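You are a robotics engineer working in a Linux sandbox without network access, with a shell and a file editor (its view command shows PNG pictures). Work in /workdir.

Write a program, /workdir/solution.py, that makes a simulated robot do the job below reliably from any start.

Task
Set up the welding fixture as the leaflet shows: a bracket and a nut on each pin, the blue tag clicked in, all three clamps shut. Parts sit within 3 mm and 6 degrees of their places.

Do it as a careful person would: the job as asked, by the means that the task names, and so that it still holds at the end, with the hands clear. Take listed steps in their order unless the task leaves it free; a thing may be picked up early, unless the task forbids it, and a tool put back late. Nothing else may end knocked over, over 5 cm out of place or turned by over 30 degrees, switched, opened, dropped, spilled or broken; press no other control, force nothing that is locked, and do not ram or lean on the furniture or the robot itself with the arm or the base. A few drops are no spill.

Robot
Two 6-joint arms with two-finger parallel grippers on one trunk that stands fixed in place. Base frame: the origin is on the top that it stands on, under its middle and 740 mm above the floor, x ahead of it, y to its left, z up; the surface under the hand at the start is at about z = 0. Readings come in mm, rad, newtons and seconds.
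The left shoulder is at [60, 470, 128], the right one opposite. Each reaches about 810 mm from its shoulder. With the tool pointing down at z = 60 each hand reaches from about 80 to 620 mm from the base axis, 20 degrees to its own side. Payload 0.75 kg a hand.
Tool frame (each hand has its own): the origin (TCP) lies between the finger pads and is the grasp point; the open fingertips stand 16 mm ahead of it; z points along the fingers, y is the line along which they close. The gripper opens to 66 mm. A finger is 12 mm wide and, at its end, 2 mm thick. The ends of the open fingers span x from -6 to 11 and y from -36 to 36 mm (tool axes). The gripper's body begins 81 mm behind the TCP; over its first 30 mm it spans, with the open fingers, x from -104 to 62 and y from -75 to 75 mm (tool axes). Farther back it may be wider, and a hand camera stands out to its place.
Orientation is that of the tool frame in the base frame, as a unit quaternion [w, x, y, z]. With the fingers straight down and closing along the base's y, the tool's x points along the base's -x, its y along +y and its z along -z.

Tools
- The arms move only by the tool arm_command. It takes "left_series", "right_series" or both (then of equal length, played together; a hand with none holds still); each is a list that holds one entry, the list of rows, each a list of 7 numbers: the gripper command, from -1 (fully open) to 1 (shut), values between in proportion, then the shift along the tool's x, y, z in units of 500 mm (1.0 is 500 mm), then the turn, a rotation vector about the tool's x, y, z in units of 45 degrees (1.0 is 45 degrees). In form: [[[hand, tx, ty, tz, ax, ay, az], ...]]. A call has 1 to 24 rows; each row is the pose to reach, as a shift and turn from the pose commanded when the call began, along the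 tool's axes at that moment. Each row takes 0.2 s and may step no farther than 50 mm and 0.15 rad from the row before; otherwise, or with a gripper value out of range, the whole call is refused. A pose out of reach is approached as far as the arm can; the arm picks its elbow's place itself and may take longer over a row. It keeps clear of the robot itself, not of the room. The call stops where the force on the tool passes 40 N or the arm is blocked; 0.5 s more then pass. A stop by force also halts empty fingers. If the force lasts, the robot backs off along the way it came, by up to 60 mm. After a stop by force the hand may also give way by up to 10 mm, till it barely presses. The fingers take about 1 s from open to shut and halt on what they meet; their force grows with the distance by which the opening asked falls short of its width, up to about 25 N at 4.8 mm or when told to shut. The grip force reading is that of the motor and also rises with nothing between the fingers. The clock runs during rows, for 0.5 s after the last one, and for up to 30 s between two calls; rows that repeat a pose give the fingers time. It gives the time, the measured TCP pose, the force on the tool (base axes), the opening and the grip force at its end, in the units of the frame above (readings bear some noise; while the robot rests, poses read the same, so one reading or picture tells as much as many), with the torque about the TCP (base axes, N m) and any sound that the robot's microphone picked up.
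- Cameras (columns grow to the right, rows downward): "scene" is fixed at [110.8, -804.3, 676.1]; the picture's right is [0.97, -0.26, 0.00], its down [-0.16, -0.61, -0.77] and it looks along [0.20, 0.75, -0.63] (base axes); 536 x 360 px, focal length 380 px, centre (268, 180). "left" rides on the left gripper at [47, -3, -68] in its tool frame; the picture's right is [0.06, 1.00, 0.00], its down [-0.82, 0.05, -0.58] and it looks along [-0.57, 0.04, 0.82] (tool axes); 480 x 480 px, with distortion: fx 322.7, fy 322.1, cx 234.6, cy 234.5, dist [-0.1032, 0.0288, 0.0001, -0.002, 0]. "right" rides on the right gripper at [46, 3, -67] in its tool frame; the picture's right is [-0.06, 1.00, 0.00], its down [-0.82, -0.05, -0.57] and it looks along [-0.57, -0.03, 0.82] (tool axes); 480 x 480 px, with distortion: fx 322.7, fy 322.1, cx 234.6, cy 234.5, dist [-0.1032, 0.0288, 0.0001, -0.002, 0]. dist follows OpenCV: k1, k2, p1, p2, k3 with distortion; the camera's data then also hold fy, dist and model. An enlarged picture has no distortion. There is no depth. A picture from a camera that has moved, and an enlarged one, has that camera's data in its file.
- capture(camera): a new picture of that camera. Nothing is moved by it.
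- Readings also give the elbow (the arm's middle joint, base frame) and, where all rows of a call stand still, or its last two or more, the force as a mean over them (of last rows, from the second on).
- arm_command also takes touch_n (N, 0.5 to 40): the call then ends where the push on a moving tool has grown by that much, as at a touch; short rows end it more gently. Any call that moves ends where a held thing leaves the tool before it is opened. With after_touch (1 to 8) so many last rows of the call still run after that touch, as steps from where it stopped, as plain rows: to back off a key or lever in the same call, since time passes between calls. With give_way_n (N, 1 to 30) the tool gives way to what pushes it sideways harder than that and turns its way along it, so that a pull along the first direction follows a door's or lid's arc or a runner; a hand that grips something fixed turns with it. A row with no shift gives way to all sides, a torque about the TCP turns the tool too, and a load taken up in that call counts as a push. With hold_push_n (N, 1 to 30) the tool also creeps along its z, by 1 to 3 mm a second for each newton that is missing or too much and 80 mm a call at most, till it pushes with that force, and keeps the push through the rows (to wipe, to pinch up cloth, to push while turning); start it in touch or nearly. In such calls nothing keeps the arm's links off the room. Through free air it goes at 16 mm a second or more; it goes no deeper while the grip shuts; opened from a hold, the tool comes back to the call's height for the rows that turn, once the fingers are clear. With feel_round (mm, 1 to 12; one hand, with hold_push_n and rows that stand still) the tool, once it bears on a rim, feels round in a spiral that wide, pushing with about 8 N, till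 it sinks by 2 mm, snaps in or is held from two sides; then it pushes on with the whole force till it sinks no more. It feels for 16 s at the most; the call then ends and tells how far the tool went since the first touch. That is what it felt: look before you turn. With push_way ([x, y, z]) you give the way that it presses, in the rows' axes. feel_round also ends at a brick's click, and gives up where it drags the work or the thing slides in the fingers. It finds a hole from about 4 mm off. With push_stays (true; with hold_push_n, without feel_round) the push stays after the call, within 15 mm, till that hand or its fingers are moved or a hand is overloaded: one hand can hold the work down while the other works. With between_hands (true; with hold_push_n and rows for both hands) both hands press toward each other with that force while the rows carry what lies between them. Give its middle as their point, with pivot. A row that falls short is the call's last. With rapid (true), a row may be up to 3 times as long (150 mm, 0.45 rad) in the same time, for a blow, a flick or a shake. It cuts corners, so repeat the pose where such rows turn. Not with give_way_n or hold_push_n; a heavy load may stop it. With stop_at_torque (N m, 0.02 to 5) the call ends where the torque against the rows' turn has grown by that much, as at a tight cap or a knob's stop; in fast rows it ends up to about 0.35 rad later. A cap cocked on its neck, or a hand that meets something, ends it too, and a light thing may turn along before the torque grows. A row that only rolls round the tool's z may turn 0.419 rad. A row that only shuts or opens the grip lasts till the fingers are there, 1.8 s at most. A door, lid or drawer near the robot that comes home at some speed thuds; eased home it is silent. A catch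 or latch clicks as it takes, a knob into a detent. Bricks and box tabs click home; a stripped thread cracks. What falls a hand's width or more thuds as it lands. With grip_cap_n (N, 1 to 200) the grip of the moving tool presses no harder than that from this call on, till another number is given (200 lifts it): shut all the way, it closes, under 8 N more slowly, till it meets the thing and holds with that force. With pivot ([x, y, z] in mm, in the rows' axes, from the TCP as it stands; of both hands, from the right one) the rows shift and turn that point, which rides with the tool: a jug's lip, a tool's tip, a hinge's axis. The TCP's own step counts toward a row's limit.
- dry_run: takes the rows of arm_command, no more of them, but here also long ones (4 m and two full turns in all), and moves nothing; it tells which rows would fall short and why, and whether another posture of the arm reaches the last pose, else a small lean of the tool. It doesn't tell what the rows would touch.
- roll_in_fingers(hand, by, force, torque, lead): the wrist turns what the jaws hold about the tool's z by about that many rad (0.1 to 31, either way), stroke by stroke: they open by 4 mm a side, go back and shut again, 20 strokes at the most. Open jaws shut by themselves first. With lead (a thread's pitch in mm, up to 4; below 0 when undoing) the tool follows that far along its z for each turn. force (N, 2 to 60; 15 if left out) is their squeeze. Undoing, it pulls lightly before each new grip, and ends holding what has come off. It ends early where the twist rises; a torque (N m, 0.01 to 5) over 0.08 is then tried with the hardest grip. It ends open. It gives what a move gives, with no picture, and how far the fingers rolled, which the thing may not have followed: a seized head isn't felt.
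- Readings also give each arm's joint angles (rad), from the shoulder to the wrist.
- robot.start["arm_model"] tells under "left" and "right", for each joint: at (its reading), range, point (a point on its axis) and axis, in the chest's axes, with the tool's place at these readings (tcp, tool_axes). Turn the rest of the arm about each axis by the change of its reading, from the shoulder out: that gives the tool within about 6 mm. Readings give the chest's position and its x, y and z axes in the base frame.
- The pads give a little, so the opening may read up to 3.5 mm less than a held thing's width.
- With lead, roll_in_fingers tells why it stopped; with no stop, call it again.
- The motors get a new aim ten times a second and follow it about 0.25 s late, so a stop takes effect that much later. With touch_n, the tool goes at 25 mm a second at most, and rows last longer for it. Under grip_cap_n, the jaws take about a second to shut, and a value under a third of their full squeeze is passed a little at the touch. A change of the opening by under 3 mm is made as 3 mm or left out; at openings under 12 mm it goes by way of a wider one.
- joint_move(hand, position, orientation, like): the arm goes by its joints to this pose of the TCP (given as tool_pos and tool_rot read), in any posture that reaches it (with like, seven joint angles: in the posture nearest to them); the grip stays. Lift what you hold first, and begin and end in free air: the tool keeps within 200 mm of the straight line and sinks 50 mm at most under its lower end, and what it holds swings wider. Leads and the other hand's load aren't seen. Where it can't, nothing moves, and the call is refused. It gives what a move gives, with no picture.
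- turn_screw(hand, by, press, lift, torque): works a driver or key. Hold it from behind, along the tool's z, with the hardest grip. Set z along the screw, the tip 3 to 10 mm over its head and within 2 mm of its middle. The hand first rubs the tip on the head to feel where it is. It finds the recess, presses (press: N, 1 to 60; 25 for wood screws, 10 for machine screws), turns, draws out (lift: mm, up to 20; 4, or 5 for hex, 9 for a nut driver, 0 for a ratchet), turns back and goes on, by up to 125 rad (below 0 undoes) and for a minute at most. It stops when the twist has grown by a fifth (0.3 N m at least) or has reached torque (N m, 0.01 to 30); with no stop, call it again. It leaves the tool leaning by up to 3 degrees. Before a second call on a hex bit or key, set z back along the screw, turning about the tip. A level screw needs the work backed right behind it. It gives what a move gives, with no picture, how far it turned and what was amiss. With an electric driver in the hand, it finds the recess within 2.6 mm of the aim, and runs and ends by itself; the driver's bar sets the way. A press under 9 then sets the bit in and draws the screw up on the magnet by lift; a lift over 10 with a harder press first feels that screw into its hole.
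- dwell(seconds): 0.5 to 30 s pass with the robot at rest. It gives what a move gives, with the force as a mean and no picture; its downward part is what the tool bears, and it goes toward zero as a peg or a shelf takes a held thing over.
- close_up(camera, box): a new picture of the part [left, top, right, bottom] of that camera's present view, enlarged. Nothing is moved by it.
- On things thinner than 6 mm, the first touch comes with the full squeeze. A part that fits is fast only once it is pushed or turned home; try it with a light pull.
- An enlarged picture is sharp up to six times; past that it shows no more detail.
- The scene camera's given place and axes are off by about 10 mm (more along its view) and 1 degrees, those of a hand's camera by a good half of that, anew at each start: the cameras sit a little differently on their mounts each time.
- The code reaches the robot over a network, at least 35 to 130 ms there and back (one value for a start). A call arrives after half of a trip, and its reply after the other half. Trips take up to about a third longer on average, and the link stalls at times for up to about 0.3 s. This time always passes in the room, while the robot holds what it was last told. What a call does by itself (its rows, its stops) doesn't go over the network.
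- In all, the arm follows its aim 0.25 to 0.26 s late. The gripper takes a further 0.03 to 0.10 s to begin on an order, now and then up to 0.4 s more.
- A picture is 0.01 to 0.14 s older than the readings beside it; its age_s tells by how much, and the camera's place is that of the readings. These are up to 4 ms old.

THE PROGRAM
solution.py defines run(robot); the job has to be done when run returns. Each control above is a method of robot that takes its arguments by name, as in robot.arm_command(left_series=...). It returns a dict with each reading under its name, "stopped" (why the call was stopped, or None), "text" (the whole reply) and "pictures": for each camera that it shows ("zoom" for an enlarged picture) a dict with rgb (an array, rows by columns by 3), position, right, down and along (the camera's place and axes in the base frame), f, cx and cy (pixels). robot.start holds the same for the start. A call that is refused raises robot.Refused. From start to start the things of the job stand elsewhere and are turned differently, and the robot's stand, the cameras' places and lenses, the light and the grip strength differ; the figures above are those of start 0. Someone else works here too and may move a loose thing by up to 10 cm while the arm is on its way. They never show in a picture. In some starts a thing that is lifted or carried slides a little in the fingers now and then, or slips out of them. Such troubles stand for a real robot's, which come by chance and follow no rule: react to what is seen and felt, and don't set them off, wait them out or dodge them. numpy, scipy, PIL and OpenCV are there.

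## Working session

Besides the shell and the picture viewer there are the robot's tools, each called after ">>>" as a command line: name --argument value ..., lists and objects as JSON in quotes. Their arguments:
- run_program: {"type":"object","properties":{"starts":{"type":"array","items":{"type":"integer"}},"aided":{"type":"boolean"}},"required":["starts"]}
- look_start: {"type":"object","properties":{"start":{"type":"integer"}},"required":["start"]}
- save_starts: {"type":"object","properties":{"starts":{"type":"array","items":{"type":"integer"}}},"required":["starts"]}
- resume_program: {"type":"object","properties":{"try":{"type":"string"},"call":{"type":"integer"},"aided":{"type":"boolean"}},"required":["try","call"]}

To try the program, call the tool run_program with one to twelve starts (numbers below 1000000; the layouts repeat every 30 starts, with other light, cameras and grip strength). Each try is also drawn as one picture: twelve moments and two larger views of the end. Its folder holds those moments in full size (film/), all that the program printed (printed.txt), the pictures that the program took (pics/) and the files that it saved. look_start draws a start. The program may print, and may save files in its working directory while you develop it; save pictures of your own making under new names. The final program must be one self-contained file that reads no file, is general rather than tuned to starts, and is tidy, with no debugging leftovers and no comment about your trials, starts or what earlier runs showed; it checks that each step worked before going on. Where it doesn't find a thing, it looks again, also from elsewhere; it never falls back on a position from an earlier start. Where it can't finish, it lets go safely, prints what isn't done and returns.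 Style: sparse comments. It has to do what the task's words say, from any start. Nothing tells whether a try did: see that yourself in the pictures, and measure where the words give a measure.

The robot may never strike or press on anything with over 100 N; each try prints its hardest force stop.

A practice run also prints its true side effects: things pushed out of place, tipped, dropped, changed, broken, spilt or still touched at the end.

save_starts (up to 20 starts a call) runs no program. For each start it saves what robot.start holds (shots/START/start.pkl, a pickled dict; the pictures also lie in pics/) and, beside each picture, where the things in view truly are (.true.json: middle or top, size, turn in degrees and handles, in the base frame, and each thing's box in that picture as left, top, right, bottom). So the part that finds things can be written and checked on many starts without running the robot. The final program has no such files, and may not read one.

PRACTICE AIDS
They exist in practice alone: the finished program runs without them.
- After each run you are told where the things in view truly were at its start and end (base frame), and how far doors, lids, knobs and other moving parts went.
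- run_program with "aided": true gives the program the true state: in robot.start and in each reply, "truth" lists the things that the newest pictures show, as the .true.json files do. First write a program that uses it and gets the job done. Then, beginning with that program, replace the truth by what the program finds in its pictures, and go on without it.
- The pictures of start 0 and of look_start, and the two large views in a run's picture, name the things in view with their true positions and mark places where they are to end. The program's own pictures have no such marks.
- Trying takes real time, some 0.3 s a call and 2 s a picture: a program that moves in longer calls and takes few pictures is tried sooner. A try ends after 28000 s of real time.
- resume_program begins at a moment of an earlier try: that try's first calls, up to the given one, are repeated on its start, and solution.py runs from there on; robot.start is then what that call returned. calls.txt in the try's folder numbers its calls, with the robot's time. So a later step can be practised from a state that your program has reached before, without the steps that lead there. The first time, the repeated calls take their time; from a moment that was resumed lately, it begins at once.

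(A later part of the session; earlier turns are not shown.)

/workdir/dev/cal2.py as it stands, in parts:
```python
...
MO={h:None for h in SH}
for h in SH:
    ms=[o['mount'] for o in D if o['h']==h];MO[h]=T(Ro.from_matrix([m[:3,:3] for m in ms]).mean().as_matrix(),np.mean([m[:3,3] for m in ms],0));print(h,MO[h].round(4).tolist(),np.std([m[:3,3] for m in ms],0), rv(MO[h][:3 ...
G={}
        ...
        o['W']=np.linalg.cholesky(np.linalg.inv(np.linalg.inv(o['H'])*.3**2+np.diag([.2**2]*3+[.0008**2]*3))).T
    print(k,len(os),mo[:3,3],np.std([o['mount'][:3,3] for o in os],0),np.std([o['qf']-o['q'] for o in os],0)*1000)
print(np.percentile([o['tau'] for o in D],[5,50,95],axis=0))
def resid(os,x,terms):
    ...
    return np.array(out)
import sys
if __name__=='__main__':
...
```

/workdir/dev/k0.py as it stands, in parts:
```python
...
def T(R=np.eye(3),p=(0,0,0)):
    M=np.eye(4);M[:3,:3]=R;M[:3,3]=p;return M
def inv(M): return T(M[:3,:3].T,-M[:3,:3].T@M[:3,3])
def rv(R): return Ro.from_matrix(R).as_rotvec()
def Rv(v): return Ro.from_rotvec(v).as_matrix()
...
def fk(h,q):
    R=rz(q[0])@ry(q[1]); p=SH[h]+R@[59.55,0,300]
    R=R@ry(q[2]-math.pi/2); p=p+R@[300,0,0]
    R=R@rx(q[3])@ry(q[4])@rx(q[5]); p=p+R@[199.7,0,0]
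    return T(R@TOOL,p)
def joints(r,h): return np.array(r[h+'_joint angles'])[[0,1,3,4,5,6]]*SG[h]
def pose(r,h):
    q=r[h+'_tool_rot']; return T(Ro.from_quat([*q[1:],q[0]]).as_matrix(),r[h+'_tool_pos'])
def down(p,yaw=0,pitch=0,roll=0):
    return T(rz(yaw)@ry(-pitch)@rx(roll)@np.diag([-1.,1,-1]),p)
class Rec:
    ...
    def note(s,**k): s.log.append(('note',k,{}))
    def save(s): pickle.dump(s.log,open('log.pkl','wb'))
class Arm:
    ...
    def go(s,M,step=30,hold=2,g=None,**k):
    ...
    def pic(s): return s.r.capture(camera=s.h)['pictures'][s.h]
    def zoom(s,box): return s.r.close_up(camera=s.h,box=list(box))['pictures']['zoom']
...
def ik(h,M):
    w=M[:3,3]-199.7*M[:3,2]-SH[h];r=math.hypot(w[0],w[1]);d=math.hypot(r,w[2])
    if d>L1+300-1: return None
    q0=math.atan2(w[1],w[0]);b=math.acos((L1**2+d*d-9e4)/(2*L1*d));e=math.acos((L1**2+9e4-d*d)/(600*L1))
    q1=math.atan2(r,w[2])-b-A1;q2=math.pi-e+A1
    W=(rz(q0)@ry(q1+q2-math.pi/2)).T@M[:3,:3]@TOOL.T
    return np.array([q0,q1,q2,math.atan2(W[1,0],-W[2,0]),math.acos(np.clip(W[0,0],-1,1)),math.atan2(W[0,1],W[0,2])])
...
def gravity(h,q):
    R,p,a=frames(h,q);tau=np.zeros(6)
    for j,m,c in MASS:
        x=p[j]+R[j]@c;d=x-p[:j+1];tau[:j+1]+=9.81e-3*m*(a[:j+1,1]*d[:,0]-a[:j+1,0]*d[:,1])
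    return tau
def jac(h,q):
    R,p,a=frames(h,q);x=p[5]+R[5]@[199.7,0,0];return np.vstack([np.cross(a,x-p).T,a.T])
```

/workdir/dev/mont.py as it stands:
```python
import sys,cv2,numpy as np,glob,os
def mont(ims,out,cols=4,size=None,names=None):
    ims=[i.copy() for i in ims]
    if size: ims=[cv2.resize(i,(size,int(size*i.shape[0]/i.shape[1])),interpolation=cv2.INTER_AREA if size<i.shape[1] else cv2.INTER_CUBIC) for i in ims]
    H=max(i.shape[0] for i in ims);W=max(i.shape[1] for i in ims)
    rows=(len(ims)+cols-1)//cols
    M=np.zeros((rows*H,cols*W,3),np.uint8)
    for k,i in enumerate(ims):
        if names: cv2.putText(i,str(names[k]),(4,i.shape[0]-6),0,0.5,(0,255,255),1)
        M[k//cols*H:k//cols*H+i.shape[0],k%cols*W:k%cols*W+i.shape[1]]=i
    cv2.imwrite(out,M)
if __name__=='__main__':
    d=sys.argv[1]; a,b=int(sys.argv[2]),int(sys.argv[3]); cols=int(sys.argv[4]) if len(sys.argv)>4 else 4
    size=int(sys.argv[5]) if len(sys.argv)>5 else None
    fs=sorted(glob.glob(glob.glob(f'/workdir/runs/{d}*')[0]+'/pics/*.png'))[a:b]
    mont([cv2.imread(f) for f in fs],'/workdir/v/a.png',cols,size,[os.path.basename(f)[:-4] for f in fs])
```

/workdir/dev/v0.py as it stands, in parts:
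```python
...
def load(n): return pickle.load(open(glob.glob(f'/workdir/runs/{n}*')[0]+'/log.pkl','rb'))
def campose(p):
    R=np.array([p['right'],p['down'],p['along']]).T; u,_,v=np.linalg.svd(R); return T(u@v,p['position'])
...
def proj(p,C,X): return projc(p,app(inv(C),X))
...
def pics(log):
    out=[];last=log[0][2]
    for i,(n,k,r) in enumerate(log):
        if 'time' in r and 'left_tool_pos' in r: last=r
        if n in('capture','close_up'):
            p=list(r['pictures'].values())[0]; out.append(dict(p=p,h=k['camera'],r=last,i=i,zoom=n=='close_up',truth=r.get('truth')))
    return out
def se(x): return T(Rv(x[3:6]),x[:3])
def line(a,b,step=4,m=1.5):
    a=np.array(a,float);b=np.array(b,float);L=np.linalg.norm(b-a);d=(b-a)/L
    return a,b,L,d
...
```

```bash
cd /workdir/dev; python3 - <<'E'
s=open('cal2.py').read()
s=s[:s.index("import sys")].replace("    print(k,len(os)","    0 and print(k,len(os)").replace(";print(h,MO",";0 and print(h,MO").replace("print(np.percentile","0 and print(np.percentile")
s+='''
def fit(os,terms,base=3):
    sg=np.r_[[3]*6,[5]*3,[1]*3,[base]*3,[1]*6*len(terms)];x=0*sg
    W=np.array([o['W'] for o in os])
    f=lambda x:np.einsum('nij,nj->ni',W,resid(os,x,terms))
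    for it in range(10):
        r=f(x)
        if it<3 or it==6: J=np.stack([(f(x+e*1e-3)-r)/1e-3 for e in np.eye(len(x))],-1)
        c=(r**2).sum(1);w=1/(1+c/max(12,np.median(c)))**2
        H=np.einsum('nij,n,nik->jk',J,w,J)+np.diag(1/sg**2);x=x-np.linalg.solve(H,np.einsum('nij,n,ni->j',J,w,r)+x/sg**2)
    return x,resid(os,x,terms),(f(x)**2).sum(1),np.sqrt(np.diag(np.linalg.inv(H)))
import sys
np.set_printoptions(precision=1)
if __name__=='__main__':
  for terms in sys.argv[1:]:
    terms=terms.strip('-');print('terms',terms)
    for k,os in G.items():
        x,e,c,sd=fit(os,terms);g=c<40
        print(k[0],k[1][0],g.sum(),len(g),'chi',c[g].mean().round(1),'rms',e[g,:3].std(0),np.degrees(e[g,3:].std(0))*10,'off',x[:6],'cam',x[6:12],'base',x[12:15],(x[15:]*10).round().astype(int))
    print(sd)
'''
open('cal2.py','w').write(s)
E
time python3 cal2.py - b d
```

```text
terms 
27 l 19 22 chi 10.4 rms [0.4 0.7 0.3] [1.1 0.6 0.6] off [-1.7 -0.3  0.7  5.1  0.7 -2.3] cam [ 2.9 -4.8 -1.  -0.1 -0.5 -0.3] base [-1.1 -2.6  2.3] []
27 r 16 22 chi 12.1 rms [0.5 0.5 0.4] [0.9 0.6 0.6] off [ 0.7  0.6  0.6 -4.2 -3.8  0.5] cam [ 0.2 -2.2 10.6  0.5 -0.4  0.1] base [-13.5   3.    3.1] []
6 l 11 13 chi 13.5 rms [0.7 0.7 0.3] [1.  1.4 0.8] off [ 1.  -0.2 -0.1 -3.2  1.2  4.7] cam [-7.1  3.5  6.  -0.3 -0.1  0.5] base [-3.5  2.   0.7] []
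6 r 7 12 chi 13.1 rms [0.9 1.4 1. ] [2.3 1.5 0.5] off [-1.1  0.6 -0.6  3.8  1.4 -4.2] cam [-3.6  6.   3.3  0.1  0.3 -0.5] base [-2.6 -1.6  3.9] []
21 l 17 20 chi 8.9 rms [0.7 0.7 0.2] [1.  0.9 0.8] off [ 0.3 -0.7  1.  -0.6 -1.2 -4.7] cam [-3.4  1.6 -0.8  0.3  0.4 -0.5] base [-5.5 -0.8  1.6] []
21 r 15 20 chi 13.6 rms [0.9 0.7 0.4] [1.  1.  1.2] off [ 0.5 -0.5  0.3  1.3 -6.   3.8] cam [-1.6  2.4 -5.7 -0.  -0.   0.4] base [-12.9  -1.6   0. ] []
23 l 18 18 chi 12.6 rms [0.6 0.6 0.4] [1.  0.9 0.9] off [-1.   0.5  0.9  4.   0.  -1.7] cam [-5.8 -3.4  8.5  0.2 -0.9 -0.2] base [-3.8 -1.5  3.6] []
23 r 21 22 chi 9.3 rms [0.9 0.5 0.3] [0.8 1.2 0.8] off [-0.4 -0.2  0.4  1.2  2.4  5.7] cam [ 4.2  1.9 -1.6 -0.1  0.5  0.6] base [ 0.4 -0.8  2.6] []
14 l 13 16 chi 11.5 rms [0.6 0.5 0.4] [0.8 1.4 0.8] off [ 0.6 -0.   0.1 -2.   1.5  0.7] cam [-0.9 -2.1 -0.6  0.1  0.7  0.1] base [-2.1  1.4  2.9] []
14 r 18 22 chi 11.8 rms [0.7 0.8 0.3] [0.9 0.9 0.8] off [ 0.3 -1.   0.8 -0.2  0.7 -1. ] cam [ 2.3 -0.4 -8.4 -0.4  0.6 -0.1] base [-2.2  0.   2.1] []
28 l 9 15 chi 8.4 rms [0.5 0.5 0.3] [0.8 0.8 0.4] off [ 0.5  0.1  0.1 -1.6 -4.5 -4.9] cam [ 3.9  4.6 -7.4  0.3  0.1 -0.5] base [-12.9   0.6   2.7] []
28 r 20 23 chi 13.3 rms [0.7 0.8 0.4] [1.2 1.  0.8] off [ 1.8 -0.2  0.6 -6.4  0.1  0.8] cam [-1.5 -2.2  4.9 -0.1  0.1  0.1] base [-4.9  1.9  2. ] []
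[0.1 0.1 0.2 0.1 0.2 1.  0.2 0.2 0.5 0.1 0.1 0.9 0.6 0.4 0.7]
terms b
27 l 19 22 chi 10.0 rms [0.4 0.7 0.3] [1.1 0.6 0.6] off [-1.7 -0.3  0.7  5.   0.6 -2.4] cam [ 2.8 -4.8 -0.8 -0.1 -0.5 -0.3] base [-1.  -2.6  2.8] [ 0  0  1  0  0 -1]
27 r 16 22 chi 12.1 rms [0.5 0.5 0.4] [0.9 0.6 0.6] off [ 0.7  0.5  0.4 -4.2 -3.7  0.5] cam [ 0.2 -2.2 10.6  0.5 -0.4  0.1] base [-13.4   3.1   2.7] [0 1 0 0 0 1]
6 l 11 13 chi 12.9 rms [0.7 0.7 0.3] [1.  1.3 0.8] off [ 1.1 -0.1 -0.1 -3.2  1.2  4.8] cam [-7.   3.4  5.8 -0.3 -0.1  0.5] base [-3.9  2.   0.4] [ 0  0  0 -1  0  0]
6 r 7 12 chi 12.9 rms [0.9 1.3 1.1] [2.1 1.5 0.5] off [-1.1  0.5 -0.5  3.7  1.4 -4.2] cam [-3.6  6.   4.1  0.1  0.2 -0.5] base [-2.8 -1.3  4.5] [ 0  1 -1  1  0  0]
21 l 17 20 chi 8.8 rms [0.7 0.7 0.2] [0.9 0.9 0.8] off [ 0.3 -0.6  0.9 -0.6 -1.2 -4.7] cam [-3.5  1.6 -0.6  0.3  0.4 -0.5] base [-5.6 -0.8  1.8] [ 0 -1  1  0  0  0]
21 r 15 20 chi 13.3 rms [0.9 0.7 0.4] [1.  1.  1.2] off [ 0.6 -0.4  0.2  1.3 -5.9  3.8] cam [-1.7  2.5 -5.5 -0.  -0.1  0.4] base [-12.8  -1.6   0. ] [0 0 0 0 0 1]
23 l 18 18 chi 13.0 rms [0.6 0.6 0.4] [0.9 0.9 0.9] off [-1.1  0.5  0.8  4.   0.1 -1.8] cam [-5.8 -3.4  8.   0.2 -0.8 -0.2] base [-3.6 -1.4  3. ] [ 0  1  1 -1  0  0]
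23 r 21 22 chi 9.2 rms [0.9 0.5 0.3] [0.8 1.2 0.8] off [-0.4 -0.2  0.3  1.2  2.5  5.6] cam [ 4.2  1.9 -1.5 -0.1  0.5  0.6] base [ 0.4 -0.8  2.5] [0 0 0 0 0 1]
14 l 13 16 chi 10.3 rms [0.6 0.5 0.3] [0.7 1.3 0.8] off [ 0.7  0.1  0.  -2.   1.6  0.8] cam [-0.8 -2.  -1.1  0.1  0.7  0.1] base [-2.6  1.3  2.6] [ 0  0  0 -1  0 -2]
14 r 18 22 chi 11.9 rms [0.7 0.8 0.3] [0.9 0.9 0.7] off [ 0.2 -0.9  0.6 -0.2  0.8 -1. ] cam [ 2.4 -0.4 -8.7 -0.4  0.6 -0.1] base [-2.3  0.1  1.6] [ 0 -1  1  0  0  1]
28 l 9 15 chi 8.1 rms [0.5 0.5 0.3] [0.7 0.8 0.4] off [ 0.5  0.1  0.  -1.6 -4.4 -5. ] cam [ 4.   4.6 -7.7  0.3  0.2 -0.6] base [-12.9   0.7   2.3] [ 0  0  0  0 -1  0]
28 r 20 23 chi 13.1 rms [0.7 0.8 0.4] [1.2 1.  0.8] off [ 1.8 -0.2  0.5 -6.4 -0.2  0.8] cam [-1.5 -2.2  4.9 -0.1  0.1  0.1] base [-4.9  2.   1.9] [0 0 1 0 3 0]
[0.1 1.  1.  0.1 0.9 1.  0.2 0.2 0.5 0.1 0.1 0.9 0.6 0.4 0.8 1.  0.9 0.9 0.  0.9 0.1]
terms d
27 l 19 22 chi 10.1 rms [0.4 0.7 0.3] [1.1 0.6 0.5] off [-1.6 -0.2  0.6  5.1  0.7 -2.3] cam [ 2.9 -4.8 -0.7 -0.1 -0.5 -0.3] base [-1.3 -2.5  2.8] [0 0 0 0 0 0]
27 r 17 22 chi 13.4 rms [0.6 0.6 0.4] [0.9 0.6 0.6] off [ 0.8  0.4  0.7 -4.2 -3.8  0.6] cam [ 0.2 -2.2 10.5  0.5 -0.3  0.1] base [-13.2   3.1   2.8] [0 0 0 0 0 0]
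6 l 10 13 chi 11.2 rms [0.7 0.6 0.3] [1.2 1.4 0.8] off [ 1.  -0.2 -0.1 -3.2  1.2  4.7] cam [-7.   3.6  6.  -0.3 -0.2  0.5] base [-3.7  2.   0.8] [0 0 0 0 0 0]
6 r 7 12 chi 11.7 rms [0.6 1.2 0.4] [1.8 1.2 0.5] off [-1.1  0.3 -0.3  3.8  1.4 -4.2] cam [-3.6  6.3  4.   0.1  0.3 -0.5] base [-2.7 -0.9  4.2] [-1  0 -1 -1 -1  0]
21 l 19 20 chi 11.8 rms [0.7 0.7 0.3] [1.  1.  0.9] off [ 0.3 -0.4  0.8 -0.6 -1.1 -4.7] cam [-3.5  1.6 -0.7  0.3  0.4 -0.5] base [-5.4 -0.1  2.6] [ 0  0  0  0 -1  0]
21 r 15 20 chi 13.2 rms [1.  0.7 0.4] [1.  0.9 1.2] off [ 0.6 -0.5  0.4  1.3 -6.1  3.8] cam [-1.6  2.4 -5.4  0.  -0.   0.4] base [-12.5  -1.7   0.5] [0 0 0 0 0 0]
23 l 18 18 chi 13.2 rms [0.6 0.6 0.4] [1.  0.9 0.8] off [-1.2  0.5  1.   4.   0.  -1.9] cam [-5.8 -3.4  8.   0.2 -0.9 -0.2] base [-3.1 -1.5  3.1] [0 0 0 0 0 0]
23 r 21 22 chi 9.3 rms [0.9 0.5 0.3] [0.8 1.2 0.9] off [-0.4 -0.2  0.4  1.2  2.4  5.6] cam [ 4.2  2.  -1.6 -0.2  0.5  0.6] base [ 0.3 -0.9  2.9] [0 0 0 0 0 0]
14 l 12 16 chi 8.8 rms [0.3 0.5 0.3] [0.8 1.  0.5] off [ 0.6  0.1  0.  -2.   1.6  0.7] cam [-0.9 -2.1 -0.9  0.1  0.7  0.1] base [-2.2  1.5  2.7] [0 0 0 0 0 0]
14 r 18 22 chi 10.9 rms [0.7 0.8 0.3] [0.9 0.9 0.7] off [ 0.2 -0.8  0.6 -0.2  0.6 -1. ] cam [ 2.3 -0.4 -8.6 -0.4  0.6 -0.1] base [-2.6 -0.3  2.4] [0 0 0 0 0 0]
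28 l 9 15 chi 7.6 rms [0.6 0.5 0.3] [0.7 0.8 0.5] off [ 0.5  0.2  0.1 -1.6 -4.5 -5. ] cam [ 3.9  4.5 -7.8  0.3  0.1 -0.6] base [-13.    0.8   2.6] [ 0 -1  0  0  0  0]
28 r 21 23 chi 14.4 rms [0.7 0.8 0.3] [1.3 1.  0.8] off [ 1.8 -0.3  0.6 -6.3  0.1  0.7] cam [-1.4 -2.3  4.9 -0.1  0.1  0.1] base [-4.8  2.3  1.7] [0 0 0 0 0 0]
[0.1 0.1 0.2 0.1 0.2 1.  0.2 0.2 0.6 0.1 0.1 0.9 0.6 0.5 0.9 0.  0.  0.  0.  0.  0. ]
real	0m6.707s
user	0m6.674s
sys	0m0.106s
```

```bash
cd /workdir/dev; cat > fr1.py <<'E'
from v0 import *
np.set_printoptions(precision=1)
for st in (27,21,23,14):
    log=load(f'007_start{st}')
    for h in('left','right'):
        E=[];Dq=[];Tq=[];F=[];prev=None
        for i,(n,k,r) in enumerate(log):
            if n=='note' and k.get('h')==h:
                qc=ik(h,k['C']);rr=log[i-1][2]
                if qc is None: continue
                qm=joints(rr,h)
                if prev is not None and log[i+1][0]=='capture':
                    back=ik(h,prev@T(Rv(rv((inv(prev)@k['C'])[:3,:3])*.93),(inv(prev)@k['C'])[:3,3]*.93))
                    E.append(qc-qm);Dq.append(qc-back);Tq.append(gravity(h,qm))
                    J=jac(h,qm);J[:3]/=1000;F.append(J.T@np.r_[rr[h+'_wrist_force'],rr[h+'_ft_torque']])
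                prev=k['C']
        E=np.array(E)*1000;Dq=np.array(Dq);Tq=np.array(Tq);F=np.array(F);o=[];o2=[]
        for j in range(6):
            ok=abs(Dq[:,j])>.002;A=np.c_[np.sign(Dq[:,j]),np.ones(len(E))][ok]
            c=np.linalg.lstsq(A,E[ok,j],rcond=None)[0];o.append(f'{c[0]:5.1f} {c[1]:5.1f} ({np.std(A@c-E[ok,j]):.1f})')
            c=np.polyfit(E[:,j],F[:,j],1);o2.append(f'{c[0]*1000:5.0f} {c[1]:5.2f} ({np.std(np.polyval(c,E[:,j])-F[:,j]):.2f})')
        print(st,h[0],' | '.join(o));print('    ',' | '.join(o2))
        if st==27 and h=='right':
            for e,d,t in zip(E,Dq,Tq):print(e,(d*1000).round().astype(int),t[1:5])
E
python3 fr1.py
```

```text
27 l   2.8   1.3 (2.1) |  15.1 -19.7 (9.5) |   7.6  -8.1 (8.0) |   2.6  -2.0 (2.9) |   3.6   0.8 (4.9) |   4.5   0.3 (2.9)
       -32  0.07 (0.37) |    12  0.86 (1.01) |  -175 -0.92 (1.81) |    -0 -0.01 (0.11) |    97  0.42 (1.75) |    -0 -0.00 (0.03)Traceback (most recent call last):
  File "/workdir/dev/fr1.py", line 12, in <module>
    if prev is not None and log[i+1][0]=='capture':
                            ~~~^^^^^
IndexError: list index out of range
```

```bash
cd /workdir; cat > solution.py <<'E'
import sys; sys.path.insert(0,'/workdir/dev')
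from plate import *
def run(robot):
    R=Rec(robot)
    try:
        a=Arm(R,'right');b=Arm(R,'left')
        a.go(down([300,-300,250],.5),hold=4);a.go(down([300,-100,200],.5),hold=4)
        q0=ik('right',a.C);s=np.array([1,1,1,2,2,2])*.001
        for k in [0,2,4,6,8,10,12,14,16,18,20,20,20,18,16,14,12,10,8,6,4,2,0,-2,-4,-6,-8,-10,-10,0,0,10,0,-10,0,40,40,0,0]:
            a.go(fk('right',q0+k*s),hold=0);R.note(k=k,q=q0+k*s)
        for i in range(3): R.dwell(seconds=2);R.note(k=k,q=q0+k*s)
    finally: R.save()
E
```

```text
(no output)
```

>>> run_program --starts '[27]'

```text
start 27: the program ran to its end; ended at 44 s after 46 calls; force stops 0; side effects: none; picture: runs/008_start27/film.png
truly, at the start (base frame, mm): copper electrode middle [497.0, -169.0, 15.0], turned -23.0 degrees; black locating pin middle [210.0, -275.0, 31.0], turned -106.0 degrees; white rest block middle [450.0, -333.0, 21.0], turned -4.0 degrees; bracket blank middle [107.0, 247.0, 17.0], turned 123.0 degrees; copper electrode middle [126.0, -161.0, 15.0], turned 119.0 degrees; white rest block middle [219.0, -522.0, 21.0], turned -106.0 degrees; bracket blank middle [332.0, 325.0, 17.0], turned -65.0 degrees; copper electrode middle [59.0, -260.0, 15.0], turned -59.0 degrees; white rest block middle [403.0, -467.0, 21.0], turned 47.0 degrees; bracket blank middle [510.0, 292.0, 17.0], turned 166.0 degrees; blue data tag middle [504.0, 84.0, 13.0], turned -132.0 degrees; pin and nut holder middle [273.0, -274.0, 13.0], turned -106.0 degrees; right red clamp middle [454.0, -100.0, 79.0], turned to 90.0 degrees (shut 0.0, open 90.0); middle red clamp middle [454.0, 0.0, 79.0], turned to 90.0 degrees (shut 0.0, open 90.0); left red clamp middle [454.0, 100.0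, 79.0], turned to 90.0 degrees (shut 0.0, open 90.0); leaflet middle [643.0, 11.0, 133.0], turned -91.0 degrees
truly, at the end (base frame, mm): copper electrode middle [497.0, -169.0, 15.0], turned -23.0 degrees; black locating pin middle [210.0, -275.0, 31.0], turned -106.0 degrees; white rest block middle [450.0, -333.0, 21.0], turned -4.0 degrees; bracket blank middle [107.0, 247.0, 17.0], turned 123.0 degrees; copper electrode middle [126.0, -161.0, 15.0], turned 119.0 degrees; white rest block middle [219.0, -522.0, 21.0], turned -106.0 degrees; bracket blank middle [332.0, 325.0, 17.0], turned -65.0 degrees; copper electrode middle [59.0, -260.0, 15.0], turned -59.0 degrees; white rest block middle [403.0, -467.0, 21.0], turned 47.0 degrees; bracket blank middle [510.0, 292.0, 17.0], turned 166.0 degrees; blue data tag middle [504.0, 84.0, 13.0], turned -132.0 degrees; right red clamp middle [454.0, -100.0, 79.0], turned to 90.0 degrees (shut 0.0, open 90.0); middle red clamp middle [454.0, 0.0, 79.0], turned to 90.0 degrees (shut 0.0, open 90.0); pin and nut holder middle [273.0, -274.0, 13.0], turned -106.0 degrees; left red clamp middle [454.0, 100.0, 79.0], turned to 90.0 degrees (shut 0.0, open 90.0); leaflet middle [643.0, 11.0, 133.0], turned -91.0 degrees
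truly, parts that move: right red clamp turns from 0 (shut) to 90 (open) degrees: 90 at the start, 90 to 90 on the way, 90 at the end; middle red clamp turns from 0 (shut) to 90 (open) degrees: 90 at the start, 90 to 90 on the way, 90 at the end; left red clamp turns from 0 (shut) to 90 (open) degrees: 90 at the start, 90 to 90 on the way, 90 at the end
```

```bash
cd /workdir/dev; cat > fr2.py <<'E'
from v0 import *
np.set_printoptions(precision=1)
log=load('008');h='right'
for n,k,r in log:
    if 'time' in r: last=r
    if n=='note' and 'k' in k:
        print(k['k'],last['time'],((k['q']-joints(last,h))*1000).round().astype(int),np.array(last[h+'_tool_pos'])-fk(h,k['q'])[:3,3],last[h+'_tool_pos'],last[h+'_wrist_force'])
E
python3 fr2.py
```

```text
0 7.2 [  0 -15   2  -2  -1  -1] [ 0.9  1.  -5.5] [300.9, -99.0, 194.5] [-4.9, -8.4, -4.5]
2 8.1 [  0 -13   4   2   3   2] [ 2.2  1.4 -4.2] [300.2, -98.6, 194.3] [1.6, 0.1, 2.1]
4 8.8 [  1 -11   6   1   0   4] [ 1.8  1.7 -3.2] [297.8, -98.3, 193.9] [-2.1, -3.4, 0.0]
6 9.6 [-1 -9  8  5  4  6] [ 2.5  2.3 -1.7] [296.5, -97.7, 193.9] [0.8, 0.1, 2.4]
8 10.3 [-1 -9  5  4  0  0] [ 1.3  1.1 -3. ] [293.4, -98.9, 191.2] [1.7, 1.6, 3.2]
10 11.1 [ 1 -7  2 -1  4  4] [ 1.4  1.2 -3. ] [291.5, -98.8, 189.8] [1.0, 1.2, 2.8]
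12 11.8 [ 0 -9  4  3 -1  4] [ 1.1  0.5 -2.5] [289.2, -99.5, 188.9] [-0.6, -1.6, -0.1]
14 12.7 [ 0 -7 -3 -2  3  1] [ 0.4 -0.1 -3.6] [286.5, -100.1, 186.4] [-1.5, -3.4, -0.5]
16 13.4 [ 2 -5 -1  2  4  3] [ 1.8 -0.2 -2.6] [285.9, -100.3, 186.0] [1.0, 0.7, 1.4]
18 14.2 [-1 -6 -1  5  2  4] [ 0.9  0.1 -3.2] [283.0, -100.1, 184.1] [-1.3, -1.5, 0.7]
20 15.0 [-1 -6  0  2  5 -1] [ 0.9  0.5 -3. ] [281.0, -99.7, 182.9] [-0.1, -1.4, 1.9]
20 15.8 [-1 -6  0  2  3 -1] [ 0.5  0.2 -3.4] [280.6, -100.0, 182.5] [-1.8, -2.7, 0.3]
20 16.5 [-1 -6  0  2  3 -1] [ 0.4  0.2 -3.5] [280.5, -100.0, 182.4] [-1.3, -3.4, -0.2]
18 17.3 [ -3 -13  -2   1  -1  -5] [-0.9  0.4 -6.1] [281.2, -99.8, 181.2] [0.6, -0.3, 2.2]
16 18.0 [ -5 -15  -1  -3  -5  -9] [-2.2  0.7 -6.7] [281.9, -99.4, 181.9] [-5.5, -8.7, -3.8]
14 18.8 [ -5 -17  -1  -2  -7  -2] [-2.7  0.6 -8. ] [283.4, -99.4, 182.0] [-3.9, -6.3, -3.1]
12 19.6 [ -2 -19  -7  -6   3  -1] [ -1.4   1.  -10.5] [286.7, -99.0, 180.9] [2.3, 5.9, 3.2]
10 20.3 [ -4 -21 -10  -3   0  -5] [ -1.8   0.2 -12.2] [288.3, -99.8, 180.6] [1.4, 2.7, 1.4]
8 21.1 [ -2 -23 -11  -5  -4   3] [ -2.5  -0.4 -13.4] [289.6, -100.4, 180.8] [-2.1, -0.7, -0.9]
6 21.8 [ -4 -25 -13   0  -4  -1] [ -2.1  -0.9 -14.4] [291.9, -100.9, 181.2] [-2.2, -3.2, -3.3]
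4 22.6 [ -3 -27 -11  -2  -7  -1] [ -2.5  -0.7 -14.9] [293.5, -100.7, 182.2] [-2.0, -3.9, -2.9]
2 23.3 [ -3 -29  -8  -1  -5  -4] [ -1.6  -0.1 -15.1] [296.4, -100.1, 183.4] [-2.2, -0.5, -3.0]
0 24.1 [ -2 -31  -8  -5  -8  -4] [ -1.9  -0.3 -16.2] [298.1, -100.3, 183.8] [-2.1, -2.8, -3.6]
-2 24.8 [  0 -33 -10  -6  -5   1] [ -1.6   0.1 -17.2] [300.4, -99.9, 184.3] [1.5, 4.3, -0.5]
-4 25.6 [  3 -35 -10  -8  -3   2] [ -0.6  -0.4 -18.7] [303.4, -100.5, 184.3] [0.3, 0.6, -2.2]
-6 26.3 [  1 -35 -11  -2  -7  -2] [ -0.4  -1.2 -19.2] [305.5, -101.3, 185.3] [-0.4, -0.3, -4.2]
-8 27.1 [ -1 -37 -11   0  -6  -1] [ -0.7  -0.7 -20.1] [307.2, -100.9, 185.9] [1.4, 1.6, -2.6]
-10 27.8 [ -3 -39  -9   1  -7  -3] [ -1.2  -0.  -20.8] [308.7, -100.3, 186.8] [0.1, 0.7, -3.5]
-10 28.6 [ -3 -39  -9   1  -5  -3] [ -0.9   0.3 -20.5] [309.0, -100.0, 187.1] [1.0, 2.5, -1.6]
0 29.3 [  4 -29   1   0   5   5] [  3.    1.4 -12.6] [303.0, -98.6, 187.4] [2.8, 4.8, 0.7]
0 30.1 [  4 -28   1  -2   5   5] [  2.6   1.4 -12.6] [302.6, -98.6, 187.4] [3.0, 3.3, 0.0]
10 30.9 [  1 -18  -2   6   5   5] [ 2.7  0.6 -8.5] [292.8, -99.4, 184.3] [2.9, 3.1, 2.0]
0 31.7 [ -3 -28 -10  -5 -11  -2] [ -3.5  -0.8 -15.2] [296.5, -100.8, 184.8] [-2.8, -2.9, -3.6]
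-10 32.5 [ -3 -38 -13  -4  -8  -3] [ -2.4  -0.1 -20.7] [307.5, -100.4, 186.9] [1.0, 1.3, -1.5]
0 33.2 [  0 -28  -6   2   5   1] [  1.1   0.8 -14.2] [301.1, -99.2, 185.8] [3.7, 4.7, 0.0]
40 34.2 [ 2  4 -3  5  3  6] [ 1.7 -1.3  0. ] [261.8, -102.8, 173.4] [-0.3, 0.3, 1.7]
40 34.9 [ 0  2 -5  3 -1  4] [ 0.4 -1.4 -0.8] [260.5, -102.9, 172.6] [-0.2, -1.3, 0.8]
0 35.9 [ -2 -36 -19  -3  -6  -2] [ -2.8  -1.6 -21.1] [297.2, -101.6, 178.9] [1.8, 2.8, -1.5]
0 36.6 [ -2 -35 -19  -2  -1  -1] [ -2.   -0.9 -20.3] [298.0, -100.9, 179.7] [2.6, 3.3, 0.1]
0 39.1 [ -2 -33 -17  -2  -1  -1] [ -1.6  -0.8 -19.6] [298.4, -100.8, 180.4] [2.6, 4.4, -0.5]
0 41.7 [ -2 -31 -17  -2  -1  -1] [ -1.3  -0.7 -18.5] [298.7, -100.7, 181.5] [1.8, 3.1, -1.4]
0 44.2 [ -2 -31 -15  -2   1  -1] [ -1.   -0.8 -17.9] [299.0, -100.8, 182.1] [2.6, 3.1, -1.2]
```

```bash
cd /workdir/dev; cat > cal3.py <<'E'
from cal2 import *
out={}
for k,os in G.items():
    x,e,c,sd=fit(os,'',base=10);out[k]=x
    print(k,x, (c<40).sum(), c[c<40].mean())
pickle.dump((out,MO),open('calx.pkl','wb'))
E
python3 cal3.py | head -3; cat > calu.py <<'E'
from v0 import *
CX,MO=pickle.load(open('/workdir/dev/calx.pkl','rb'))
def truecam(st,h,p):
    x=CX[st,h];q=ik(h,campose(p)@inv(MO[h]))
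    return T(p=x[12:15]+[0,0,0])@fk(h,q+x[:6]*.01)@se(x[6:12]*[1,1,1,.01,.01,.01])@MO[h]
def truetool(st,h,M):
    x=CX[st,h];return T(p=x[12:15])@fk(h,ik(h,M)+x[:6]*.01)
def cmd(st,h,M):
    x=CX[st,h];return fk(h,ik(h,T(p=-x[12:15])@M)-x[:6]*.01)
def mount(st,h): return se(CX[st,h][6:12]*[1,1,1,.01,.01,.01])@MO[h]
E
cd ..; cat > solution.py <<'E'
import sys; sys.path.insert(0,'/workdir/dev')
from calu import *
def run(robot):
    R=Rec(robot)
    try:
        a=Arm(R,'right');b=Arm(R,'left')
        A=lambda *k:a.go(cmd(27,'right',down(*k)),step=40,hold=4)
        B=lambda *k:b.go(cmd(27,'left',down(*k)),step=40,hold=4)
        A([300,-250,250],0);B([280,300,330],-1.2,.3);B([280,200,330],-1.57,1.0)
        for yaw,g in((0,-1),(1.57,-1),(1.57,.3),(2.9,1),(.78,-1)):
            a.g=g;A([280,-150,230],yaw);b.zoom([90,30,390,330])
        a.g=-1
        B([280,330,300],-1.2,.2)
        # clamp from the side
        A([330,-250,200],1.57,0);A([425,-260,150],1.57,.6);A([425,-250,120],1.57,.8);a.zoom([0,0,480,480]);a.zoom([120,100,360,340])
        A([330,-250,220],1.,0);A([300,-100,220],0,0);A([290,-100,130],0,.5);a.zoom([0,0,480,480])
        A([300,-100,260],0,0);A([430,-100,260],0,-.1);a.zoom([0,0,480,480])
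        A([430,-60,240],0,0.1);a.zoom([100,130,340,370])
        A([300,-60,260],0,0.3);a.zoom([0,0,480,480]);a.zoom([120,150,330,360])
        # pins
        A([300,-300,220],1.,0);A([255,-370,100],1.29,.3);A([255,-360,70],1.29,.45);a.zoom([140,80,340,280])
        A([270,-290,160],1.29,0);A([278,-257,130],1.29,-.4);a.zoom([140,80,340,280])
        A([300,-350,250],0,0)
        # bracket
        for p,yaw,pit in [([332,325,200],-1.13,-.6),([322,345,150],-1.13,-.6),([342,305,150],-1.13,-.6),([300,310,130],.43,.1),([280,300,110],.43,.5),([350,333,150],.43,-.6),([332,325,200],-1.13,0),([350,333,130],-2.7,.0),([390,350,110],-2.7,.3),([332,325,200],-1.13,0),([310,380,110],-1.13,.3),([320,350,130],-1.13,0),([340,310,140],1.7,-.1),([320,340,140],1.7,-.5)]:
            B(p,yaw,pit);b.pic()
    finally: R.save()
E
```

```text
(27, 'left') [-1.7 -0.3  0.7  5.1  0.7 -2.3  2.9 -4.8 -0.9 -0.1 -0.5 -0.3 -1.2 -2.6  2.5] 19 10.3969885758427
(27, 'right') [  0.5   0.6   0.6  -4.2  -3.8   0.3   0.2  -2.3  10.9   0.5  -0.3   0.  -14.5   3.5   3.6] 17 13.746529425375265
(6, 'left') [ 1.1 -0.2 -0.1 -3.2  1.2  4.8 -7.1  3.5  6.  -0.3 -0.1  0.5 -3.8  2.1  0.8] 11 13.426342083115934
```

>>> run_program --starts '[27]'

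```text
start 27: the program crashed; ended at 45 s after 26 calls; force stops 0; side effects: none; picture: runs/009_start27/film.png
truly, at the start (base frame, mm): copper electrode middle [497.0, -169.0, 15.0], turned -23.0 degrees; black locating pin middle [210.0, -275.0, 31.0], turned -106.0 degrees; white rest block middle [450.0, -333.0, 21.0], turned -4.0 degrees; bracket blank middle [107.0, 247.0, 17.0], turned 123.0 degrees; copper electrode middle [126.0, -161.0, 15.0], turned 119.0 degrees; white rest block middle [219.0, -522.0, 21.0], turned -106.0 degrees; bracket blank middle [332.0, 325.0, 17.0], turned -65.0 degrees; copper electrode middle [59.0, -260.0, 15.0], turned -59.0 degrees; white rest block middle [403.0, -467.0, 21.0], turned 47.0 degrees; bracket blank middle [510.0, 292.0, 17.0], turned 166.0 degrees; blue data tag middle [504.0, 84.0, 13.0], turned -132.0 degrees; pin and nut holder middle [273.0, -274.0, 13.0], turned -106.0 degrees; right red clamp middle [454.0, -100.0, 79.0], turned to 90.0 degrees (shut 0.0, open 90.0); middle red clamp middle [454.0, 0.0, 79.0], turned to 90.0 degrees (shut 0.0, open 90.0); left red clamp middle [454.0, 100.0, 79.0], turned to 90.0 degrees (shut 0.0, open 90.0); leaflet middle [643.0, 11.0, 133.0], turned -91.0 degrees
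truly, at the end (base frame, mm): copper electrode middle [497.0, -169.0, 15.0], turned -23.0 degrees; black locating pin middle [210.0, -275.0, 31.0], turned -106.0 degrees; white rest block middle [450.0, -333.0, 21.0], turned -4.0 degrees; bracket blank middle [107.0, 247.0, 17.0], turned 123.0 degrees; weld nut middle [220.0, -241.0, 24.0], turned -106.0 degrees; copper electrode middle [126.0, -161.0, 15.0], turned 119.0 degrees; black locating pin middle [268.0, -291.0, 31.0], turned -106.0 degrees; white rest block middle [219.0, -522.0, 21.0], turned -106.0 degrees; bracket blank middle [332.0, 325.0, 17.0], turned -65.0 degrees; weld nut middle [278.0, -257.0, 24.0], turned -106.0 degrees; copper electrode middle [59.0, -260.0, 15.0], turned -59.0 degrees; black locating pin middle [326.0, -308.0, 31.0], turned -106.0 degrees; white rest block middle [403.0, -467.0, 21.0], turned 47.0 degrees; bracket blank middle [510.0, 292.0, 17.0], turned 166.0 degrees; weld nut middle [335.0, -273.0, 24.0], turned -106.0 degrees; blue data tag middle [504.0, 84.0, 13.0], turned -132.0 degrees
truly, parts that move: right red clamp turns from 0 (shut) to 90 (open) degrees: 90 at the start, 90 to 90 on the way, 90 at the end; middle red clamp turns from 0 (shut) to 90 (open) degrees: 90 at the start, 90 to 90 on the way, 90 at the end; left red clamp turns from 0 (shut) to 90 (open) degrees: 90 at the start, 90 to 90 on the way, 90 at the end
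Traceback (most recent call last):
  File "solution.py", line 17, in run
    A([300,-100,260],0,0);A([430,-100,260],0,-.1);a.zoom([0,0,480,480])
                          ~^^^^^^^^^^^^^^^^^^^^^^
  File "solution.py", line 7, in <lambda>
    A=lambda *k:a.go(cmd(27,'right',down(*k)),step=40,hold=4)
                     ~~~^^^^^^^^^^^^^^^^^^^^^
  File "/workdir/dev/calu.py", line 9, in cmd
    x=CX[st,h];return fk(h,ik(h,T(p=-x[12:15])@M)-x[:6]*.01)
                           ~~~~~~~~~~~~~~~~~~~~~~^~~~~~~~~~
TypeError: unsupported operand type(s) for -: 'NoneType' and 'float'
```

```bash
cd /workdir; python3 dev/mont.py 009 3 17 4
```

```text
(no output)
```

View /workdir/v/a.png

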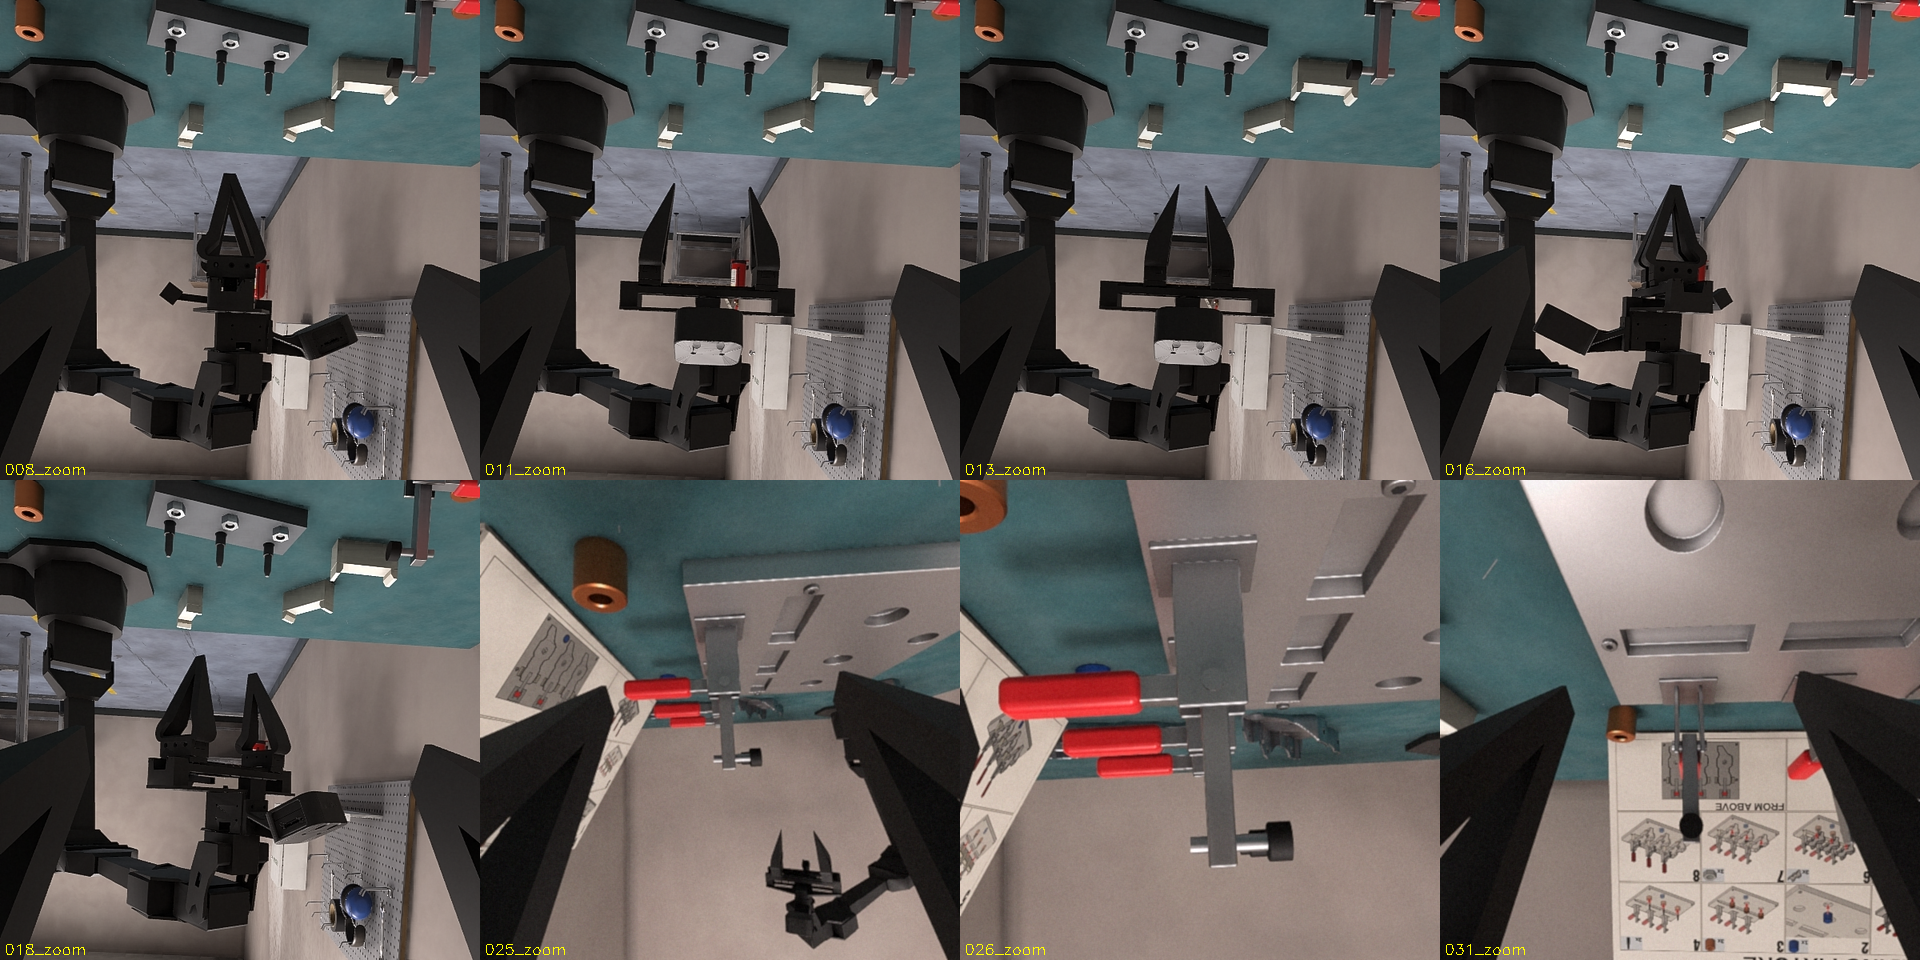

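```bash
cd /workdir/dev; cat >> calu.py <<'E'
def rect(p,C,o,u,v,ur,vr,s=3,grid=10,gam=1):
    U,V=np.meshgrid(np.arange(ur[0],ur[1],1/s),np.arange(vr[1],vr[0],-1/s));X=np.array(o)+U[...,None]*u+V[...,None]*v
    uv=proj(p,C,X).astype(np.float32);im=cv2.remap(p['rgb'][...,::-1],uv[...,0],uv[...,1],cv2.INTER_CUBIC)
    im=((im/255.)**gam*255).astype(np.uint8);g=im.copy()
    for a in range(-(-ur[0]//grid)*grid,ur[1],grid):
        x=int((a-ur[0])*s);cv2.line(g,(x,0),(x,9999),(0,255,255),1)
    for a in range(-(-vr[0]//grid)*grid,vr[1],grid):
        y=int((vr[1]-a)*s);cv2.line(g,(0,y),(9999,y),(0,255,255),1)
    im=cv2.addWeighted(im,.8,g,.2,0)
    for a in range(-(-ur[0]//(2*grid))*2*grid,ur[1],2*grid): cv2.putText(im,str(a),(int((a-ur[0])*s)-8,12),0,.4,(0,255,255),1)
    for a in range(-(-vr[0]//(2*grid))*2*grid,vr[1],2*grid): cv2.putText(im,str(a),(0,int((vr[1]-a)*s)+4),0,.4,(0,255,255),1)
    return im
ex,ey,ez=np.eye(3)
E
python3 - <<'E'
from calu import *
P=pics(load('009'));ims=[]
for i,u in((0,ex),(1,ey)):
    q=P[i];C=truecam(27,'left',q['p']);M=truetool(27,'right',pose(q['r'],'right'))
    ims.append(rect(q['p'],inv(M)@C,(0,0,0),u,-ez,(-125,100),(-25,240),2.8,gam=.6))
q=P[6];C=truecam(27,'right',q['p']);ims.append(rect(q['p'],C,(0,-100,0),ex,ez,(370,540),(0,160),3.7))
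mont(ims,'/workdir/v/a.png',3)
E
cd ..; python3 - <<'E'
s=open('solution.py').read()
a=s.index("        A([300,-250,250],0);B(");b=s.index("        A([300,-60,260],0,0.3)")
s=s[:a]+"        A([300,-250,260],0);A([380,-100,260],0,.0);a.zoom([60,100,420,460])\n"+s[b:]
open('solution.py','w').write(s)
E
```

```text
(no output)
```

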